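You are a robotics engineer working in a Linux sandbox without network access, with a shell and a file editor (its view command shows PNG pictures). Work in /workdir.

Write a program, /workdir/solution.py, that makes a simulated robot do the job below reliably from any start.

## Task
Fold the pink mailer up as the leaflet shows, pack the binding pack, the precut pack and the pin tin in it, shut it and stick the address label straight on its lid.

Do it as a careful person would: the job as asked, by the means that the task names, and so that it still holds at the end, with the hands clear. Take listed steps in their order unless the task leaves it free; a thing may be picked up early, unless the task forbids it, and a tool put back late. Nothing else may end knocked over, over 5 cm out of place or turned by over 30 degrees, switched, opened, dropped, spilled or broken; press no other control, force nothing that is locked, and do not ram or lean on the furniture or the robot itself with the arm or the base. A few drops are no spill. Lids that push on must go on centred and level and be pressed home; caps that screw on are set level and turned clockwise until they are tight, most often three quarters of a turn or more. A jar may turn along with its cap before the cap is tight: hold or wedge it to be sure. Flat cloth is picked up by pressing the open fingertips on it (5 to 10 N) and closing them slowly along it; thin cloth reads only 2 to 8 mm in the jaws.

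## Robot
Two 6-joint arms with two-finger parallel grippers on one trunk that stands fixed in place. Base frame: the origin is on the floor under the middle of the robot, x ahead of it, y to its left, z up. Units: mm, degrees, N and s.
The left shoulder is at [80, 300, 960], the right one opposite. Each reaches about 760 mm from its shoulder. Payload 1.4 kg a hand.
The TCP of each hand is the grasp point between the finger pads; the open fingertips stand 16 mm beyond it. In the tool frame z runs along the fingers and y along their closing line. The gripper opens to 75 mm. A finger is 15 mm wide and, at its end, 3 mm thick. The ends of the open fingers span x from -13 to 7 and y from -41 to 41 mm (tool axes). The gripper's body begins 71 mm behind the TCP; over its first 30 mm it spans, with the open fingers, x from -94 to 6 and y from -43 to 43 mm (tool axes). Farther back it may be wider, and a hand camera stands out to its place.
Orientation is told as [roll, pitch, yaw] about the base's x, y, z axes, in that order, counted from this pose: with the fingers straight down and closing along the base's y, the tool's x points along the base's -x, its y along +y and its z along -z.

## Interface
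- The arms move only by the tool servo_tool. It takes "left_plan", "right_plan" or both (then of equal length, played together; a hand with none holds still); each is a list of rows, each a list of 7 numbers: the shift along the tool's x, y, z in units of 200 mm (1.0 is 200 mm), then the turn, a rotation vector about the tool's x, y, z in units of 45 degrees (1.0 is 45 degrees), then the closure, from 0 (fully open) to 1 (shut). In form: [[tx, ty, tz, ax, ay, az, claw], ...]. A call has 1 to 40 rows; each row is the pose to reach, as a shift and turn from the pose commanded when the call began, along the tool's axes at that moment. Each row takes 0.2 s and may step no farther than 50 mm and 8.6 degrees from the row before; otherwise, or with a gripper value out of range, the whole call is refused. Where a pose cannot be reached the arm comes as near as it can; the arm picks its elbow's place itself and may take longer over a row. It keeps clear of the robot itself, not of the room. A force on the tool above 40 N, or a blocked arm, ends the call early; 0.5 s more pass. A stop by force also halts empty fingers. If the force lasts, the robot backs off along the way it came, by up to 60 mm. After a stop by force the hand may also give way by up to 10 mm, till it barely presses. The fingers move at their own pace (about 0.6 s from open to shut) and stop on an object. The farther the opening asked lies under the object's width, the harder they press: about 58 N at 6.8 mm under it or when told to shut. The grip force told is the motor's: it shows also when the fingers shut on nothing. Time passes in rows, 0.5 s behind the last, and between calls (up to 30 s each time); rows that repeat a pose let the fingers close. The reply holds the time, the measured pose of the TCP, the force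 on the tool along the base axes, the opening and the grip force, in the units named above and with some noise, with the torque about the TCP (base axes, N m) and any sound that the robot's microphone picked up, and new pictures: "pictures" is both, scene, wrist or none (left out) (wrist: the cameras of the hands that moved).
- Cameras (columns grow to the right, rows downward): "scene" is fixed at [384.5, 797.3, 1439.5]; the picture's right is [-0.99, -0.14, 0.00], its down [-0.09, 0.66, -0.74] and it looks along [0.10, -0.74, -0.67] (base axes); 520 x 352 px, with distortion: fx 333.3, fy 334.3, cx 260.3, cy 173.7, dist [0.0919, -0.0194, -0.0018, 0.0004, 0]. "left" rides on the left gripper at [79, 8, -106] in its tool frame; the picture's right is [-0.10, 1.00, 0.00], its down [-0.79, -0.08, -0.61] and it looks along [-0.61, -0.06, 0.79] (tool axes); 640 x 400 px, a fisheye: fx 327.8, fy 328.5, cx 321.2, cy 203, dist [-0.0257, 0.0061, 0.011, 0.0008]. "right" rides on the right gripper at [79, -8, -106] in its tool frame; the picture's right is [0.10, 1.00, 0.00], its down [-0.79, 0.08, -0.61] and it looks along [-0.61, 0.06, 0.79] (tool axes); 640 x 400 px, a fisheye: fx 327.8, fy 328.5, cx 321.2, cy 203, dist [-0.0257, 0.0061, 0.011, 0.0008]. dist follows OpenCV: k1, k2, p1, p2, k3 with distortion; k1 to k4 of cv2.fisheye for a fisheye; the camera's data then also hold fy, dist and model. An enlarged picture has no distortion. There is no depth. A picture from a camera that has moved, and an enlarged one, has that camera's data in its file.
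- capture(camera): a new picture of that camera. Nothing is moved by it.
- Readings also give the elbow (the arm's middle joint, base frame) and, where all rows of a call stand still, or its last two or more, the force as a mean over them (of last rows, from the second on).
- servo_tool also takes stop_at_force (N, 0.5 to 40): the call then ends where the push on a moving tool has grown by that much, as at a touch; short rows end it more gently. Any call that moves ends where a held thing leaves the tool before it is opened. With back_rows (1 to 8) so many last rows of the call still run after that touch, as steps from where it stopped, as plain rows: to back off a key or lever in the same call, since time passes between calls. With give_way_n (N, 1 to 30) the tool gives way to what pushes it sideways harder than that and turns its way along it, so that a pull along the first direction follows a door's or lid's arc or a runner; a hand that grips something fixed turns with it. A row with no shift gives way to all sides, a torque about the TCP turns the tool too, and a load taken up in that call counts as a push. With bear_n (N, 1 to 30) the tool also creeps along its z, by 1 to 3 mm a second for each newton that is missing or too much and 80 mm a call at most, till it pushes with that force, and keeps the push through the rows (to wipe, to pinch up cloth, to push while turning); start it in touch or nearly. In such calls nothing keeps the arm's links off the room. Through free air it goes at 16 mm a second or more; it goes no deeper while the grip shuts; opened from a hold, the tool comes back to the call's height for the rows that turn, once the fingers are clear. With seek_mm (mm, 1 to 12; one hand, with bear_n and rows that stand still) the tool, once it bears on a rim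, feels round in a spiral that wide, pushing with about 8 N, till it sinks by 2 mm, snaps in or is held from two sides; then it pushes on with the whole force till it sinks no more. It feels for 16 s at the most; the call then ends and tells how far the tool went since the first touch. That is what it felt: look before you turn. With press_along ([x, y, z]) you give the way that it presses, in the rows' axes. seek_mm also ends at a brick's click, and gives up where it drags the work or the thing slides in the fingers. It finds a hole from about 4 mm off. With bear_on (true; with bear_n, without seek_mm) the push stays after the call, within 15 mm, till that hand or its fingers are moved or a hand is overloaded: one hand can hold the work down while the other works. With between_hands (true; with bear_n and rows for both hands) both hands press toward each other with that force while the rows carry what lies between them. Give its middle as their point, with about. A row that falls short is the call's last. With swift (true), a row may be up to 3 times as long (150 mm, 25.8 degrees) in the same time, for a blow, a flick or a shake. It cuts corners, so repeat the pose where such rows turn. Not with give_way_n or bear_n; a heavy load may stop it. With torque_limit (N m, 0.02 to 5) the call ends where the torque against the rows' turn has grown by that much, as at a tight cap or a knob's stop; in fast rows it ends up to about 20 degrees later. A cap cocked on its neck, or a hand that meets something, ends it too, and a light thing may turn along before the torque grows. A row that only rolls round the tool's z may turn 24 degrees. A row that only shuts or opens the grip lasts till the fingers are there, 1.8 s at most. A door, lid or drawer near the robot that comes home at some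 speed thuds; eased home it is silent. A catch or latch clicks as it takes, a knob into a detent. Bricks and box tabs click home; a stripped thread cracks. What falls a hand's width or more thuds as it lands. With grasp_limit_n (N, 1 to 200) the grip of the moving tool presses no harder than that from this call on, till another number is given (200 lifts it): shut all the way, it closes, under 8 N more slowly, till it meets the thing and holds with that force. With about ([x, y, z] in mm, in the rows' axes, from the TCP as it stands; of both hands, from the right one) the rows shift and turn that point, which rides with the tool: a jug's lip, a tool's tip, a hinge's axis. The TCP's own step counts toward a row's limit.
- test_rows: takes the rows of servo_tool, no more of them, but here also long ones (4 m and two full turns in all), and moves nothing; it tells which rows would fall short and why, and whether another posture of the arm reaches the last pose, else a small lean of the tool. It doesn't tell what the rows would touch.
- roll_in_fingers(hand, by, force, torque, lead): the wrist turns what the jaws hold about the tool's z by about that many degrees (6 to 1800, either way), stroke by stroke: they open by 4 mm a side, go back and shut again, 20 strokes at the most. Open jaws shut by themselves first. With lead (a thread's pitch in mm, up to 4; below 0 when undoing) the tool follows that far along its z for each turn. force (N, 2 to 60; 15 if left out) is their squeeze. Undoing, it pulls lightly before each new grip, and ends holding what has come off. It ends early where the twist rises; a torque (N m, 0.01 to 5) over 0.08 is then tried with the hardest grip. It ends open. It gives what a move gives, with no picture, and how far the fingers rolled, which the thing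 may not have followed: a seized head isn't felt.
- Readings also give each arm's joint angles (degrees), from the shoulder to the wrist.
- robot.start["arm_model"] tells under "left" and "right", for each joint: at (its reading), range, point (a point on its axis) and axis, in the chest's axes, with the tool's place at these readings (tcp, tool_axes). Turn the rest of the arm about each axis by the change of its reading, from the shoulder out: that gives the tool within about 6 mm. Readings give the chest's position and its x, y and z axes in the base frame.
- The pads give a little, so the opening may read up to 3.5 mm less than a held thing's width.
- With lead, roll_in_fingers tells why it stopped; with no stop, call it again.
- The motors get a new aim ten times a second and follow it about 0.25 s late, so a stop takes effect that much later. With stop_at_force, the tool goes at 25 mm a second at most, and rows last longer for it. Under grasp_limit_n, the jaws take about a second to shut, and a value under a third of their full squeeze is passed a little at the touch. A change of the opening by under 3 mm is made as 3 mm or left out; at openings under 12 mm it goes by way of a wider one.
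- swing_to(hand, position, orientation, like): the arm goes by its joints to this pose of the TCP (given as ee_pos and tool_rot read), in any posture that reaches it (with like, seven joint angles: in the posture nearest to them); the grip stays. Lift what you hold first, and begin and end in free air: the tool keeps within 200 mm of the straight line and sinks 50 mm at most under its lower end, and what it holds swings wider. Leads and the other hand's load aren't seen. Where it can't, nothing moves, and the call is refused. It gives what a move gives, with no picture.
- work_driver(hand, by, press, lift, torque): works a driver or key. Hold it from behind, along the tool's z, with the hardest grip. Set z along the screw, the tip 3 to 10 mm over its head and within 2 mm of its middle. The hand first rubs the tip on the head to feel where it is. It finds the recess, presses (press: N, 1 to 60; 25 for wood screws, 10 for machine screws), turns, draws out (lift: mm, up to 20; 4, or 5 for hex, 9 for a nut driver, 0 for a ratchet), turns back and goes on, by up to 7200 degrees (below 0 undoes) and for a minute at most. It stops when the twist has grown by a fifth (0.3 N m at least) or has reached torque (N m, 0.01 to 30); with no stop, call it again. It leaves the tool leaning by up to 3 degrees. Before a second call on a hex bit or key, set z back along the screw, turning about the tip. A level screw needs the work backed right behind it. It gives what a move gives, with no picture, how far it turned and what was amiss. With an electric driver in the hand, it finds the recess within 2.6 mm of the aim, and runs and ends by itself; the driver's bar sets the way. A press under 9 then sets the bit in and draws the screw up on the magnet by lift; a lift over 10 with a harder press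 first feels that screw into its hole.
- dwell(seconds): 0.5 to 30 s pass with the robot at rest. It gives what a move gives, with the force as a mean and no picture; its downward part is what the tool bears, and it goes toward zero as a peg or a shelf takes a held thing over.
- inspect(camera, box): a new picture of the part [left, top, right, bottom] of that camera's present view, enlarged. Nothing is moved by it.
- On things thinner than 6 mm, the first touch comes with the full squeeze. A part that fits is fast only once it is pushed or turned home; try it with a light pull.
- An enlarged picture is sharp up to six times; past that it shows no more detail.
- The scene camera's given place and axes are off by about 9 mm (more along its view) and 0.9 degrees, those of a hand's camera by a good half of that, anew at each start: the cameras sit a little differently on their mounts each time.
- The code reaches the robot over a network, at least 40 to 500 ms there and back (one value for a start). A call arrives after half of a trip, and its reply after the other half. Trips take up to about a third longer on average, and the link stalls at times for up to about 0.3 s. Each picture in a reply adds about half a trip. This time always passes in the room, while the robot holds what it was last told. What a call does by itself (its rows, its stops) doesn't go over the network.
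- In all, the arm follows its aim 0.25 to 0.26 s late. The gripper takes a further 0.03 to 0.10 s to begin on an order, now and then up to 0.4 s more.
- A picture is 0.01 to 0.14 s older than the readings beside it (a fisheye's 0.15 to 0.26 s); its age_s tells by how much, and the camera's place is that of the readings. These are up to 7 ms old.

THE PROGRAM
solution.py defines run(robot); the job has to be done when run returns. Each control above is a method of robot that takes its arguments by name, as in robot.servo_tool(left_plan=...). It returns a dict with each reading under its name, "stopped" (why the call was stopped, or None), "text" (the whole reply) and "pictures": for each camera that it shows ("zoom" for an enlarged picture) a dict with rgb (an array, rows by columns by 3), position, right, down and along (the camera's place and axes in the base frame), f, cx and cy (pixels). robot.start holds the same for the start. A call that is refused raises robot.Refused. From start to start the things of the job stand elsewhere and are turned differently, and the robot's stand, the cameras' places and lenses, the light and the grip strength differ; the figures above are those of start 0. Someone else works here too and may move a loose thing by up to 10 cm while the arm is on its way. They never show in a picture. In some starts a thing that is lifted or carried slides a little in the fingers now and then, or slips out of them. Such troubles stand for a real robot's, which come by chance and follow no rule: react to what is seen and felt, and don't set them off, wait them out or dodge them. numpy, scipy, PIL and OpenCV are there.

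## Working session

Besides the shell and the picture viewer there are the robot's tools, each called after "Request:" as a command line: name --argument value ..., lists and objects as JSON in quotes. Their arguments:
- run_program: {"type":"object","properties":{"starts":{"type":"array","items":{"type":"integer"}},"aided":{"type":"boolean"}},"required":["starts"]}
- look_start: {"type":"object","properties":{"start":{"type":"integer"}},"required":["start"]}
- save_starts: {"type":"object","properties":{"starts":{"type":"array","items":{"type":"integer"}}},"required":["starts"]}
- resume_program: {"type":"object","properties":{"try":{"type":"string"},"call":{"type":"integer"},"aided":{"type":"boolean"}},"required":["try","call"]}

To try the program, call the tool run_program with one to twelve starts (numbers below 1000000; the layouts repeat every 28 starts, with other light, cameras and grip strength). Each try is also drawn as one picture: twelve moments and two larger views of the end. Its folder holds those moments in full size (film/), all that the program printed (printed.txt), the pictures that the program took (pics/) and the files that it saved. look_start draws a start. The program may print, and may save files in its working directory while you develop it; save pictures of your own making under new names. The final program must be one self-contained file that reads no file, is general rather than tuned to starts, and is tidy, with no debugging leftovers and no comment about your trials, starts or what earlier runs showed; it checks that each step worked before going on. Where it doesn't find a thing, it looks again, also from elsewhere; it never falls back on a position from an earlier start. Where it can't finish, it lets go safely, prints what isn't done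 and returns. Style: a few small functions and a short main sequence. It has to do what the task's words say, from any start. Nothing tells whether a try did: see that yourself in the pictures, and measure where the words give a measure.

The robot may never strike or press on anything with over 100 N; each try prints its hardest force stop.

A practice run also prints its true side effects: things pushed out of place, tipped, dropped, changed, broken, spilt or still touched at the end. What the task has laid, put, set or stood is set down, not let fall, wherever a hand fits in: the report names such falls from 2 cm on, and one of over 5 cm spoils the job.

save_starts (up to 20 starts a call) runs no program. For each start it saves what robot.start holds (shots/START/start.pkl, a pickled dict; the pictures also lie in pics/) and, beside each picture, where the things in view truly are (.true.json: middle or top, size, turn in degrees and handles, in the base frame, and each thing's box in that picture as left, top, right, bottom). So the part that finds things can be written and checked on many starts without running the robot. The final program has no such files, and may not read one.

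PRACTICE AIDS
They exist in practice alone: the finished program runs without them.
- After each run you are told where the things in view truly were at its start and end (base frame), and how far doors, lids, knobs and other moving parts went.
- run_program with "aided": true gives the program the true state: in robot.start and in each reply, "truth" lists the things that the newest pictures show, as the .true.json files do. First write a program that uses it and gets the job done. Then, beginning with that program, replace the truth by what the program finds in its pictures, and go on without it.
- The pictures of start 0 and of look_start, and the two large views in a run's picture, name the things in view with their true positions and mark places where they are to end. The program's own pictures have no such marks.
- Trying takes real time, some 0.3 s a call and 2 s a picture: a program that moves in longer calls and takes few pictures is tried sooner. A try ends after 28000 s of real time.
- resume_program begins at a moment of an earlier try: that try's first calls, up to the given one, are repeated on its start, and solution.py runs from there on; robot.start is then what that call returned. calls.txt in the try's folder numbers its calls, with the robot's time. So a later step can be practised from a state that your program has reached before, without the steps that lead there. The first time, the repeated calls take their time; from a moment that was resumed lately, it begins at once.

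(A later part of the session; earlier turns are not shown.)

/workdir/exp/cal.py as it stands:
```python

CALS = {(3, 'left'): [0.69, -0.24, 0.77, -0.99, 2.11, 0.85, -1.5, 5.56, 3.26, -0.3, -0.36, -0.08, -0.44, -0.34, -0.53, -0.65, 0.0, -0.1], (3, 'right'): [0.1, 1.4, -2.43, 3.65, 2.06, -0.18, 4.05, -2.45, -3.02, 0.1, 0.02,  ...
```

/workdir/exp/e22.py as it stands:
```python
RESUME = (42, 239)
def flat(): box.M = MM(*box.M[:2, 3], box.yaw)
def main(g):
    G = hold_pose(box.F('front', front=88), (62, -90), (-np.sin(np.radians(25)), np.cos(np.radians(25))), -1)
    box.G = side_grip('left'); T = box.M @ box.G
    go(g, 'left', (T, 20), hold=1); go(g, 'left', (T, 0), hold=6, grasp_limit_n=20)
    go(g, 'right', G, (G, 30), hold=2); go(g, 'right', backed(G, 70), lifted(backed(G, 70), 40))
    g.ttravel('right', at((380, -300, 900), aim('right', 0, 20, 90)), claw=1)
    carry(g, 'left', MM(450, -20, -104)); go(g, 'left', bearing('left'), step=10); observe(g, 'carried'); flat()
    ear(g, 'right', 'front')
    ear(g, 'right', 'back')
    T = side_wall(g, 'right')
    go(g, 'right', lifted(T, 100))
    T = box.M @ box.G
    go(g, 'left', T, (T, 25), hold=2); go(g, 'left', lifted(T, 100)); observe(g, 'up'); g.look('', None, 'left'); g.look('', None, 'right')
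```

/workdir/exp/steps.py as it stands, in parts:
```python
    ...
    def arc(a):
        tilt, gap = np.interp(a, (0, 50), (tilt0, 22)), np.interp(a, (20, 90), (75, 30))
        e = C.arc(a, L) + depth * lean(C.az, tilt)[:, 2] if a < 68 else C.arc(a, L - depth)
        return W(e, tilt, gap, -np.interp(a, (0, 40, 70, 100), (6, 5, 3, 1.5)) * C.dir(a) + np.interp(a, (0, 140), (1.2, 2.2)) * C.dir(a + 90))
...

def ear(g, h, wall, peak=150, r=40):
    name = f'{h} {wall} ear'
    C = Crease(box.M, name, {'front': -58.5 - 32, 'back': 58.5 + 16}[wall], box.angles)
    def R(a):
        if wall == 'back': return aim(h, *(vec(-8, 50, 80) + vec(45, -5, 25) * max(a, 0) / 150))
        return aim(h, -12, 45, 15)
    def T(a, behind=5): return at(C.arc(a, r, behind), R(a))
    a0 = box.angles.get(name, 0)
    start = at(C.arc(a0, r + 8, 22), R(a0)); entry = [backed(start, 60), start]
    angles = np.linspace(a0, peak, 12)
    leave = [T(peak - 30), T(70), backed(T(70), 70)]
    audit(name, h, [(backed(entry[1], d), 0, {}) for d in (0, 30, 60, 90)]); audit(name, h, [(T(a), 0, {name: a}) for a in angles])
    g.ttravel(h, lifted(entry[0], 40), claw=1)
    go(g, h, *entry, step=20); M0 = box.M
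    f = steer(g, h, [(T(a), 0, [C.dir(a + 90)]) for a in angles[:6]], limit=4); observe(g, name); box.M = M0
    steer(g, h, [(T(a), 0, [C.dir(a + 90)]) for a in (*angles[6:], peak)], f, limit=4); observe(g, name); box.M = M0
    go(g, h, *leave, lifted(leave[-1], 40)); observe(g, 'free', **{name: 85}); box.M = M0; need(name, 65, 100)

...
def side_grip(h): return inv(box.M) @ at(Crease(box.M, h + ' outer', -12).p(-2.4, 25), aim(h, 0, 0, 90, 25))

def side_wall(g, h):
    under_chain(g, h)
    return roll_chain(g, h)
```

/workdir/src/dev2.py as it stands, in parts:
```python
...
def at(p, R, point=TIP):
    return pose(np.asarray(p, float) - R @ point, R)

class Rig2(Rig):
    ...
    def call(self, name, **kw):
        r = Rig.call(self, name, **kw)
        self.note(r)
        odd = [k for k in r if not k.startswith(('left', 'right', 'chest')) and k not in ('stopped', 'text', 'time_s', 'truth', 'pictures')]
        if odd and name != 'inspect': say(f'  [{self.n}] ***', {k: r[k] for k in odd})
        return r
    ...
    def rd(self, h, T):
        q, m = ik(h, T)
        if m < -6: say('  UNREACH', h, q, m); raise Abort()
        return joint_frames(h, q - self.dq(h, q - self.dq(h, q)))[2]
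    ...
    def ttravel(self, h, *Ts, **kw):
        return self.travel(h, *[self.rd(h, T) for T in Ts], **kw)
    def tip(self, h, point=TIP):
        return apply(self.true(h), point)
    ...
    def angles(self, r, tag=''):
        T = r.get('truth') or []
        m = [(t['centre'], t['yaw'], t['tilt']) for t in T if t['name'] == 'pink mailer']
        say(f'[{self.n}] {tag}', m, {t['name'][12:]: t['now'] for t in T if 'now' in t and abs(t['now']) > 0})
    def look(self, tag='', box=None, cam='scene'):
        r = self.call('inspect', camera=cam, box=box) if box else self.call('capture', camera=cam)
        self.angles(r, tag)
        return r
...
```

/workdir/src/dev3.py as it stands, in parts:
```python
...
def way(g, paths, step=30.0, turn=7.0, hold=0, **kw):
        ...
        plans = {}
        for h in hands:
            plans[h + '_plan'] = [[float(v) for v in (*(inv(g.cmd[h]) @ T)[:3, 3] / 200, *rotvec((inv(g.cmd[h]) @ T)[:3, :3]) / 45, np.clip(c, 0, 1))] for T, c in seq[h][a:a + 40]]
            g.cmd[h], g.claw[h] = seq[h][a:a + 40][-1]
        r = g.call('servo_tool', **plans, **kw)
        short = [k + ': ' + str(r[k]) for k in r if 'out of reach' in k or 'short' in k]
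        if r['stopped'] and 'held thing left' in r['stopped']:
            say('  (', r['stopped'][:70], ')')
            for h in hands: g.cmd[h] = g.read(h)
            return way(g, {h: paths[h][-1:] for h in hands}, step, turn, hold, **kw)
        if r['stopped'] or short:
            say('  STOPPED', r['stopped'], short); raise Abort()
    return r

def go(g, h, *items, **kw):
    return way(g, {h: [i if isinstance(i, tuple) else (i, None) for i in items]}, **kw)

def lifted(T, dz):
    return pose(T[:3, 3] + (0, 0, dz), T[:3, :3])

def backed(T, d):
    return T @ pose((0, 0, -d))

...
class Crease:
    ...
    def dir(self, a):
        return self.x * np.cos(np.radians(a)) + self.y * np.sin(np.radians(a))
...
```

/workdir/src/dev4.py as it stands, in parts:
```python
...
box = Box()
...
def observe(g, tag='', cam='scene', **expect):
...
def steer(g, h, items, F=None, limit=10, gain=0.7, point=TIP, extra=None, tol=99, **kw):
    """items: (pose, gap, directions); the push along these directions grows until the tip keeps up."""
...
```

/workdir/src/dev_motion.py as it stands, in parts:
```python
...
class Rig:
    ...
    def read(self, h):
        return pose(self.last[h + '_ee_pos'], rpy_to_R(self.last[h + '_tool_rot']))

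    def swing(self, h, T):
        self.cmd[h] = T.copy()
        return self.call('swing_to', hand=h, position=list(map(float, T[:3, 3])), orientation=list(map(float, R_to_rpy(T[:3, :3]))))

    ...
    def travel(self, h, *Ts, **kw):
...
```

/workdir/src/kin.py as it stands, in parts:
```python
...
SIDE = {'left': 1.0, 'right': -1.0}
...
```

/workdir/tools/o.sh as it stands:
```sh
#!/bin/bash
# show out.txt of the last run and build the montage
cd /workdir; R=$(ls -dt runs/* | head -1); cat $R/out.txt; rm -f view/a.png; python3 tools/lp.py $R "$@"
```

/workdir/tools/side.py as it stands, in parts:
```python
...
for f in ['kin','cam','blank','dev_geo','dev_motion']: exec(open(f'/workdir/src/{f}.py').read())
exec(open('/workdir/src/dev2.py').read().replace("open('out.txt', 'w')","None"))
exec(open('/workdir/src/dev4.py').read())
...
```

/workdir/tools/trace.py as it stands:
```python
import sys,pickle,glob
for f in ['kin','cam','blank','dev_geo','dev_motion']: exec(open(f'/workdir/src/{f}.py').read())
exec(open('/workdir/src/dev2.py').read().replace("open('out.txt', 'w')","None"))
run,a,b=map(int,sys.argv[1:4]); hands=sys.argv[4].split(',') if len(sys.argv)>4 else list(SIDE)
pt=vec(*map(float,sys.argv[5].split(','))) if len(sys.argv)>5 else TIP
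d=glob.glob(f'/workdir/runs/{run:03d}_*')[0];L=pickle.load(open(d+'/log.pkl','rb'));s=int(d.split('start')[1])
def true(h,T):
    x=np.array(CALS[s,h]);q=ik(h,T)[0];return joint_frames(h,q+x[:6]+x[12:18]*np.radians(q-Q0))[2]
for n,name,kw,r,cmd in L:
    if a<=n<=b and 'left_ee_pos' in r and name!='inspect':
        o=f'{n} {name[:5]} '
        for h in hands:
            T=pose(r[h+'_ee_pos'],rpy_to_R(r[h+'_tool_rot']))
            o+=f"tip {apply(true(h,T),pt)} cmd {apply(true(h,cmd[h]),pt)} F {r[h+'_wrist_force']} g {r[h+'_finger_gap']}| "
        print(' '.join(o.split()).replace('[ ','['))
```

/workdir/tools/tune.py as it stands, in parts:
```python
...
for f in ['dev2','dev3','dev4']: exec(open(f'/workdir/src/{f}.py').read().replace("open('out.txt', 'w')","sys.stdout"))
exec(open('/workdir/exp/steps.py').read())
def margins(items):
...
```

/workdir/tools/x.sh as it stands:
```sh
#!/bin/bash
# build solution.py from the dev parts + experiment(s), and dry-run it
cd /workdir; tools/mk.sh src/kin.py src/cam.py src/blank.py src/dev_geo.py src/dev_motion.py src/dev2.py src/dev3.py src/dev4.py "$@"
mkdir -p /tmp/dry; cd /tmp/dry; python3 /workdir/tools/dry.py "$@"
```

View /workdir/view/a.png

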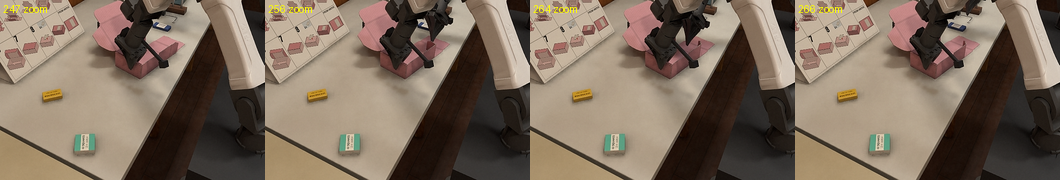

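```bash
cd /workdir && python3 tools/trace.py 43 223 226 right; python3 tools/trace.py 43 242 249 right
```

```text
223 servo tip [414.4 -29.8 776.7] cmd [398.9 -48.3 748.2] F [0.6, -0.5, 9.5] g 1.6|
225 servo tip [414.8 -27.1 778.3] cmd [398.9 -48.3 748.2] F [1.0, 0.3, 0.2] g 1.6|
226 servo tip [414.7 -27.3 778. ] cmd [398.9 -48.3 748.2] F [-0.4, 0.3, 1.2] g 1.6|
242 servo tip [423.7 -20.6 791.4] cmd [415.5 -34.4 772.4] F [1.4, 1.0, -1.5] g 29.6|
243 servo tip [431.3 -55.1 901.3] cmd [422.6 -63.2 875.9] F [6.4, 2.3, 1.1] g 29.6|
244 servo tip [389.7 -292.5 906.2] cmd [380.1 -300. 900. ] F [-0.8, -0.3, 0.2] g 0.0|
245 servo tip [389.8 -292.5 906.2] cmd [380.1 -300. 900. ] F [-0.5, 0.3, 0.4] g 0.0|
246 servo tip [389.8 -292.5 906.2] cmd [380.1 -300. 900. ] F [0.2, 0.3, -0.5] g 0.0|
248 servo tip [346.7 -168.9 867.9] cmd [335.4 -176.4 854.3] F [5.4, -0.2, 0.7] g 0.0|
249 servo tip [353.6 -116.8 792.7] cmd [336.9 -134. 771.9] F [0.8, -1.4, 2.1] g 0.0|
```

```bash
cd /workdir
python3 - <<'EOF'
s=open('/workdir/src/dev3.py').read()
s=s.replace("""            for h in hands: g.cmd[h] = g.read(h)
            return way""","""            for h in SIDE: g.cmd[h] = g.read(h)
            return way""")
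open('/workdir/src/dev3.py','w').write(s)
s=open('/workdir/src/dev2.py').read()
s=s.replace("        return self.travel(h, *[self.rd(h, T) for T in Ts], **kw)","        self.travel(h, *[self.rd(h, T) for T in Ts], **kw)\n        return self.swing(h, self.cmd[h])")
s=s.replace("'truth', 'pictures')]","'truth', 'pictures', 'taken') and 'stopped' not in k]")
open('/workdir/src/dev2.py','w').write(s)
s=open('/workdir/exp/e22.py').read()
s=s.replace("    G = hold_pose","    g.cmd['right'] = g.read('right')\n    G = hold_pose")
open('/workdir/exp/e22.py','w').write(s)
EOF
tools/x.sh exp/steps.py exp/e22.py | grep -v -e '\*\*\*' -e audit
```

```text
(no output)
```

Request:
resume_program --try "042_start19" --call 239 --aided true

```text
start 19: the program ran to its end; ended at 473 s after 82 calls; force stops 0; side effects: swap box is still touched; swap box right front ear is still touched; swap box right side is still touched; swap box left side is still touched; swap box left inner is still touched; picture: runs/044_start19/film.png
truly, at the start (base frame, mm): pink mailer middle [411.0, 90.0, 741.0], turned -89.0 degrees; binding pack middle [485.0, -311.0, 748.0], turned 176.0 degrees; pink mailer inside top [415.0, 90.0, 742.0], turned -89.0 degrees; precut pack middle [427.0, 412.0, 748.0], turned -58.0 degrees; pin tin middle [625.0, 305.0, 748.0], turned 48.0 degrees; address label middle [595.0, -123.0, 815.0], turned -109.0 degrees; pink mailer left front ear middle [321.0, 205.0, 741.0], turned to -0.0 degrees (shut 90.0, open 0.0); pink mailer right front ear middle [324.0, -28.0, 741.0], turned to -0.0 degrees (shut 90.0, open 0.0); pink mailer left outer wall middle [409.0, 214.0, 741.0], turned to -0.0 degrees (shut 90.0, open 0.0); pink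 mailer left wall top middle [409.0, 247.0, 741.0], turned to 0.0 degrees (shut 90.0, open 0.0); pink mailer right wall top middle [413.0, -68.0, 741.0], turned to 0.0 degrees (shut 90.0, open 0.0); pink mailer right inner wall middle [413.0, -101.0, 741.0], turned to 0.0 degrees (shut 90.0, open 0.0); pink mailer front wall middle [321.0, 88.0, 741.0], turned to 0.0 degrees (shut 90.0, open 0.0); pink mailer right outer wall middle [412.0, -35.0, 741.0], turned to -0.0 degrees (shut 90.0, open 0.0); pink mailer left inner wall middle [408.0, 280.0, 741.0], turned to 0.0 degrees (shut 90.0, open 0.0); pink mailer left back ear middle [497.0, 208.0, 741.0], turned to 0.0 degrees (shut 90.0, open 0.0)
truly, at the end (base frame, mm): pink mailer middle [450.0, -20.0, 741.0], turned -104.0 degrees; binding pack middle [485.0, -311.0, 748.0], turned 176.0 degrees; pink mailer inside top [454.0, -21.0, 742.0], turned -104.0 degrees; precut pack middle [427.0, 412.0, 748.0], turned -58.0 degrees; pin tin middle [625.0, 305.0, 748.0], turned 48.0 degrees; address label middle [595.0, -123.0, 815.0], turned -109.0 degrees; pink mailer right front ear middle [397.0, -101.0, 770.0], turned to 88.8 degrees (shut 90.0, open 0.0); pink mailer left front ear middle [440.0, 76.0, 770.0], turned to 89.5 degrees (shut 90.0, open 0.0); pink mailer left inner wall middle [471.0, 67.0, 773.0], turned to 92.2 degrees (shut 90.0, open 0.0); pink mailer left outer wall middle [472.0, 71.0, 772.0], turned to 89.6 degrees (shut 90.0, open 0.0); pink mailer left wall top middle [471.0, 69.0, 803.0], turned to 88.2 degrees (shut 90.0, open 0.0); pink mailer right outer wall middle [420.0, -141.0, 741.0], turned to -0.0 degrees (shut 90.0, open 0.0); pink mailer left back ear middle [504.0, 61.0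, 772.0], turned to 89.5 degrees (shut 90.0, open 0.0); pink mailer right back ear middle [461.0, -125.0, 772.0], turned to 69.6 degrees (shut 90.0, open 0.0); pink mailer right wall top middle [412.0, -173.0, 742.0], turned to 26.2 degrees (shut 90.0, open 0.0); pink mailer right inner wall middle [405.0, -202.0, 756.0], turned to -0.2 degrees (shut 90.0, open 0.0)
truly, parts that move: pink mailer left front ear turns from 90 (shut) to 0 (open) degrees: -0 at the start, -0 to 89.9 on the way, 89.5 at the end; pink mailer right front ear turns from 90 (shut) to 0 (open) degrees: -0 at the start, -0 to 148.9 on the way, 88.8 at the end; pink mailer left outer wall turns from 90 (shut) to 0 (open) degrees: -0 at the start, -0 to 90.3 on the way, 89.6 at the end; pink mailer left wall top turns from 90 (shut) to 0 (open) degrees: 0 at the start, 0 to 88.2 on the way, 88.2 at the end; pink mailer right wall top turns from 90 (shut) to 0 (open) degrees: 0 at the start, 0 to 26.2 on the way, 26.2 at the end; pink mailer right inner wall turns from 90 (shut) to 0 (open) degrees: 0 at the start, -0.2 to 11.8 on the way, -0.2 at the end; pink mailer front wall turns from 90 (shut) to 0 (open) degrees: 0 at the start, 0 to 91.3 on the way, 91.3 at the end; pink mailer right outer wall turns from 90 (shut) to 0 (open) degrees: -0 at the start, -0 to 14 on the way, -0 at the end
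```

```bash
cd /workdir && tools/o.sh 6 0.45 | sed -E 's/ (lfe|lo|li|lt|lbe)\??=[0-9-]+//g'
```

```text
[248] carried [450, -19, 741] -104 tilt 0 front=87 back=87 rbe?=-44 lid=-44
[258] right front ear [450, -19, 741] -104 tilt 0 rfe=61 front=88 back?=87 rbe?=-44 lid?=-44 e[-0.] f[0.7]
[266] right front ear [450, -19, 741] -104 tilt 0 rfe=149 front=88 back=87 rbe=-44 lid?=-44 e[-1.3] f[0.3]
[268] free [450, -19, 741] -104 tilt 0 rfe=79 front=88 back=87 rbe?=-44 lid?=-44
[278] right back ear [450, -19, 741] -104 tilt 0 rfe=79 front=88 back?=87 rbe=40 lid?=-44 e[1.5] f[0.4]
[286] right back ear [450, -19, 741] -104 tilt 0 rfe=79 front?=88 back=87 rbe=131 lid?=-44 e[-0.1] f[0.7]
[288] free [450, -19, 741] -104 tilt 0 rfe?=79 front=88 back=87 rbe=70 lid?=-44
[293] tipped [450, -18, 753] -104 tilt 7 rfe?=79 front=88 back=87 rbe?=70 lid?=-44
[296] lifted [450, -18, 742] -104 tilt 1 rfe?=79 front=88 ro=14 back=87 rt=13 rbe?=70 lid?=-44 ri=12
[301] [90. 45.] [450, -18, 741] -104 tilt 0 rfe=79 front=88 back=87 rt?=26 rbe=70 lid?=-44 e[ 1.9 -4.7] f[0.6 0.1]
[306] [90. 90.] [450, -18, 741] -104 tilt 0 rfe=79 front=88 back?=87 rt=26 rbe=70 lid?=-44 e[-1.2  1.5] f[0.6 0.2]
[311] [ 90. 130.] [450, -18, 741] -104 tilt 0 rfe=79 front=88 back?=87 rt=26 rbe=70 lid?=-44 e[-0.   0.2] f[0.5 0.7]
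[316] [ 90. 165.] [450, -18, 741] -104 tilt 0 rfe=79 front=88 back?=87 rt=26 rbe=70 lid?=-44 e[ 0.  -0.4] f[0.1 0.4]
[317] pinch right tip [ 415.9 -101.2  757.3] aim [ 416.4 -104.3  758.9] F [1.2, 1.7, -0.3] gap 1.2 []
[321] pinched [450, -20, 741] -104 tilt 0 rfe=89 front=91 back?=87 rt=26 rbe=70 lid?=-44
  NEED right top 83 97
ABORT
14 (1590, 540)
```

View /workdir/view/a.png

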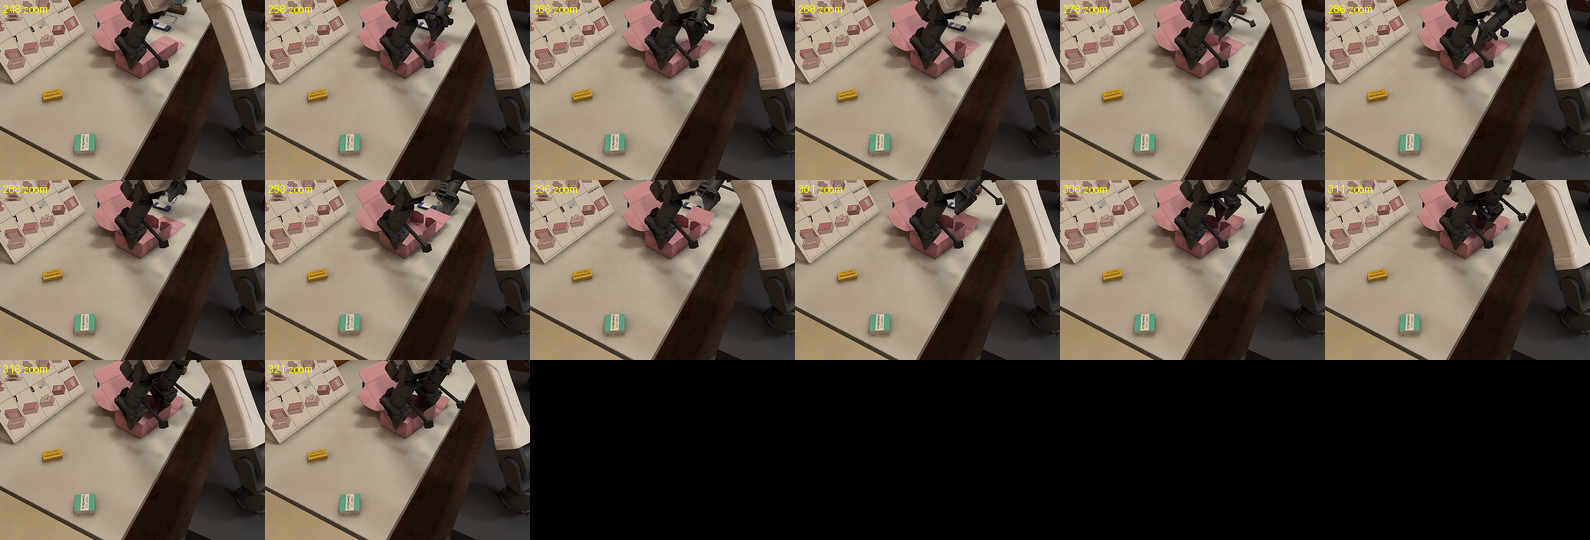

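```bash
cd /workdir
python3 - <<'EOF'
s=open('/workdir/exp/steps.py').read()
s=s.replace("def ear(g, h, wall, peak=150, r=40):","def ear(g, h, wall, peak=150, r=40, dwell=0):")
s=s.replace("    go(g, h, *leave, lifted","    for _ in range(dwell): g.call('dwell', seconds=30)\n    go(g, h, *leave, lifted")
s=s.replace("f = steer(g, h, [(T(a), 0, [C.dir(a + 90)]) for a in angles[:6]], limit=4); observe(g, name); box.M = M0\n    steer(g, h, [(T(a), 0, [C.dir(a + 90)]) for a in (*angles[6:], peak)], f, limit=4)","steer(g, h, [(T(a), 0, [C.dir(a + 90)]) for a in (*angles, peak)], limit=4)")
s=s.replace("angles = np.linspace(a0, peak, 12)","angles = np.linspace(a0, peak, int((peak - a0) / 17) + 2)")
s=s.replace("start = at(C.arc(a0, r + 8, 22), R(a0))","start = at(C.arc(a0, r + 8, 22) if a0 < 30 else C.arc(a0, r, 14), R(a0))")
s=s.replace("leave = [T(peak - 30), T(70), backed(T(70), 70)]","leave = [T(peak - 30), T(100), T(65), backed(T(65), 70)]")
open('/workdir/exp/steps.py','w').write(s)
EOF
cat > exp/e22.py <<'EOF'
RESUME = (44, 288)
def main(g):
    box.G = side_grip('left')
    ear(g, 'right', 'front', 150, dwell=1)
    ear(g, 'right', 'front', 150, dwell=4)
    ear(g, 'right', 'back', 172, dwell=1)
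    T = side_wall(g, 'right')
    go(g, 'right', lifted(T, 100))
    T = box.M @ box.G
    go(g, 'left', T, (T, 25), hold=2); go(g, 'left', lifted(T, 100)); observe(g, 'up'); g.look('', None, 'left'); g.look('', None, 'right')
EOF
tools/x.sh exp/steps.py exp/e22.py | grep -v -e '\*\*\*'
```

```text
   audit right front ear right {'right front ear': (6, 25)}
   audit right front ear right {'right front ear': (0, 10)}
   audit right front ear right {'right front ear': (7, 25)}
   audit right front ear right {'right front ear': (0, 10)}
   audit right back ear right {'right back ear': (7, 23)}
   audit right back ear right {'right back ear': (0, 3), 'right front ear': (8, 0), 'back': (0, 3), 'right wing': (25, 8)}
   audit side wall right {'right inner': (0, 6), 'right top': (0, 6), 'right outer': (0, 6), 'right front ear': (2, 4), 'right back ear': (4, 8), 'base': (8, 37), 'table': (9, 37)}
```

Request:
resume_program --try "044_start19" --call 288 --aided true

```text
start 19: the program ran to its end; ended at 669 s after 46 calls; force stops 0; side effects: swap box left side is still touched; swap box left inner is still touched; picture: runs/045_start19/film.png
truly, at the start (base frame, mm): pink mailer middle [411.0, 90.0, 741.0], turned -89.0 degrees; binding pack middle [485.0, -311.0, 748.0], turned 176.0 degrees; pink mailer inside top [415.0, 90.0, 742.0], turned -89.0 degrees; precut pack middle [427.0, 412.0, 748.0], turned -58.0 degrees; pin tin middle [625.0, 305.0, 748.0], turned 48.0 degrees; address label middle [595.0, -123.0, 815.0], turned -109.0 degrees; pink mailer left front ear middle [321.0, 205.0, 741.0], turned to -0.0 degrees (shut 90.0, open 0.0); pink mailer right front ear middle [324.0, -28.0, 741.0], turned to -0.0 degrees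 (shut 90.0, open 0.0); pink mailer left outer wall middle [409.0, 214.0, 741.0], turned to -0.0 degrees (shut 90.0, open 0.0); pink mailer left wall top middle [409.0, 247.0, 741.0], turned to 0.0 degrees (shut 90.0, open 0.0); pink mailer right wall top middle [413.0, -68.0, 741.0], turned to 0.0 degrees (shut 90.0, open 0.0); pink mailer right inner wall middle [413.0, -101.0, 741.0], turned to 0.0 degrees (shut 90.0, open 0.0); pink mailer front wall middle [321.0, 88.0, 741.0], turned to 0.0 degrees (shut 90.0, open 0.0); pink mailer right outer wall middle [412.0, -35.0, 741.0], turned to -0.0 degrees (shut 90.0, open 0.0); pink mailer left inner wall middle [408.0, 280.0, 741.0], turned to 0.0 degrees (shut 90.0, open 0.0); pink mailer left back ear middle [497.0, 208.0, 741.0], turned to 0.0 degrees (shut 90.0, open 0.0)
truly, at the end (base frame, mm): pink mailer middle [450.0, -19.0, 741.0], turned -104.0 degrees; binding pack middle [485.0, -311.0, 748.0], turned 176.0 degrees; pink mailer inside top [454.0, -20.0, 742.0], turned -104.0 degrees; precut pack middle [427.0, 412.0, 748.0], turned -58.0 degrees; pin tin middle [625.0, 305.0, 748.0], turned 48.0 degrees; address label middle [595.0, -123.0, 815.0], turned -109.0 degrees; pink mailer left front ear middle [439.0, 78.0, 772.0], turned to 89.8 degrees (shut 90.0, open 0.0); pink mailer left inner wall middle [472.0, 67.0, 773.0], turned to 92.4 degrees (shut 90.0, open 0.0); pink mailer left outer wall middle [473.0, 72.0, 772.0], turned to 90.2 degrees (shut 90.0, open 0.0); pink mailer left wall top middle [472.0, 69.0, 803.0], turned to 88.1 degrees (shut 90.0, open 0.0); pink mailer left back ear middle [505.0, 61.0, 772.0], turned to 89.8 degrees (shut 90.0, open 0.0); pink mailer front wall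 middle [392.0, -5.0, 772.0], turned to 87.6 degrees (shut 90.0, open 0.0); pink mailer right inner wall middle [404.0, -204.0, 742.0], turned to 0.1 degrees (shut 90.0, open 0.0); pink mailer right wall top middle [412.0, -172.0, 742.0], turned to -0.0 degrees (shut 90.0, open 0.0); pink mailer back wall middle [508.0, -33.0, 772.0], turned to 87.3 degrees (shut 90.0, open 0.0); pink mailer right lid wing middle [525.0, -149.0, 843.0], turned to 1.2 degrees (shut 90.0, open 0.0)
truly, parts that move: pink mailer left front ear turns from 90 (shut) to 0 (open) degrees: -0 at the start, -0 to 89.8 on the way, 89.8 at the end; pink mailer right front ear turns from 90 (shut) to 0 (open) degrees: -0 at the start, -0 to 148.9 on the way, 87.5 at the end; pink mailer left outer wall turns from 90 (shut) to 0 (open) degrees: -0 at the start, -0 to 90.3 on the way, 90.2 at the end; pink mailer left wall top turns from 90 (shut) to 0 (open) degrees: 0 at the start, 0 to 88.1 on the way, 88.1 at the end; pink mailer right wall top turns from 90 (shut) to 0 (open) degrees: 0 at the start, 0 to 0 on the way, -0 at the end; pink mailer right inner wall turns from 90 (shut) to 0 (open) degrees: 0 at the start, 0 to 0.2 on the way, 0.1 at the end; pink mailer front wall turns from 90 (shut) to 0 (open) degrees: 0 at the start, 0 to 87.6 on the way, 87.6 at the end; pink mailer right outer wall turns from 90 (shut) to 0 (open) degrees: -0 at the start, -0 to 0.7 on the way, 0.6 at the end
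```

```bash
cd /workdir && tools/o.sh 6 0.45 | sed -E 's/ (lfe|lo|li|lt|lbe)\??=[0-9-]+//g'
```

```text
[299] right front ear [450, -19, 741] -104 tilt 0 front=88 back=87 rbe=70 rfe=147 lid?=-44 e[-0.9] f[0.2]
[302] free [450, -19, 741] -104 tilt 0 front=88 back=87 rbe?=70 rfe=88 lid?=-44
[312] right front ear [450, -19, 741] -104 tilt 0 front=88 back=87 rbe=70 rfe=146 lid?=-44 e[-0.2] f[0.2]
[318] free [450, -19, 741] -104 tilt 0 front=88 back=87 rbe?=70 rfe=88 lid?=-44
[331] right back ear [450, -19, 741] -104 tilt 0 front?=88 back=87 rbe=155 rfe=88 lid?=-44 e[1.1] f[0.8]
[334] free [450, -19, 741] -104 tilt 0 front=88 back=87 rbe?=155 rfe?=88 lid?=-44
  NEED right back ear 65 100
ABORT
6 (1590, 180)
```

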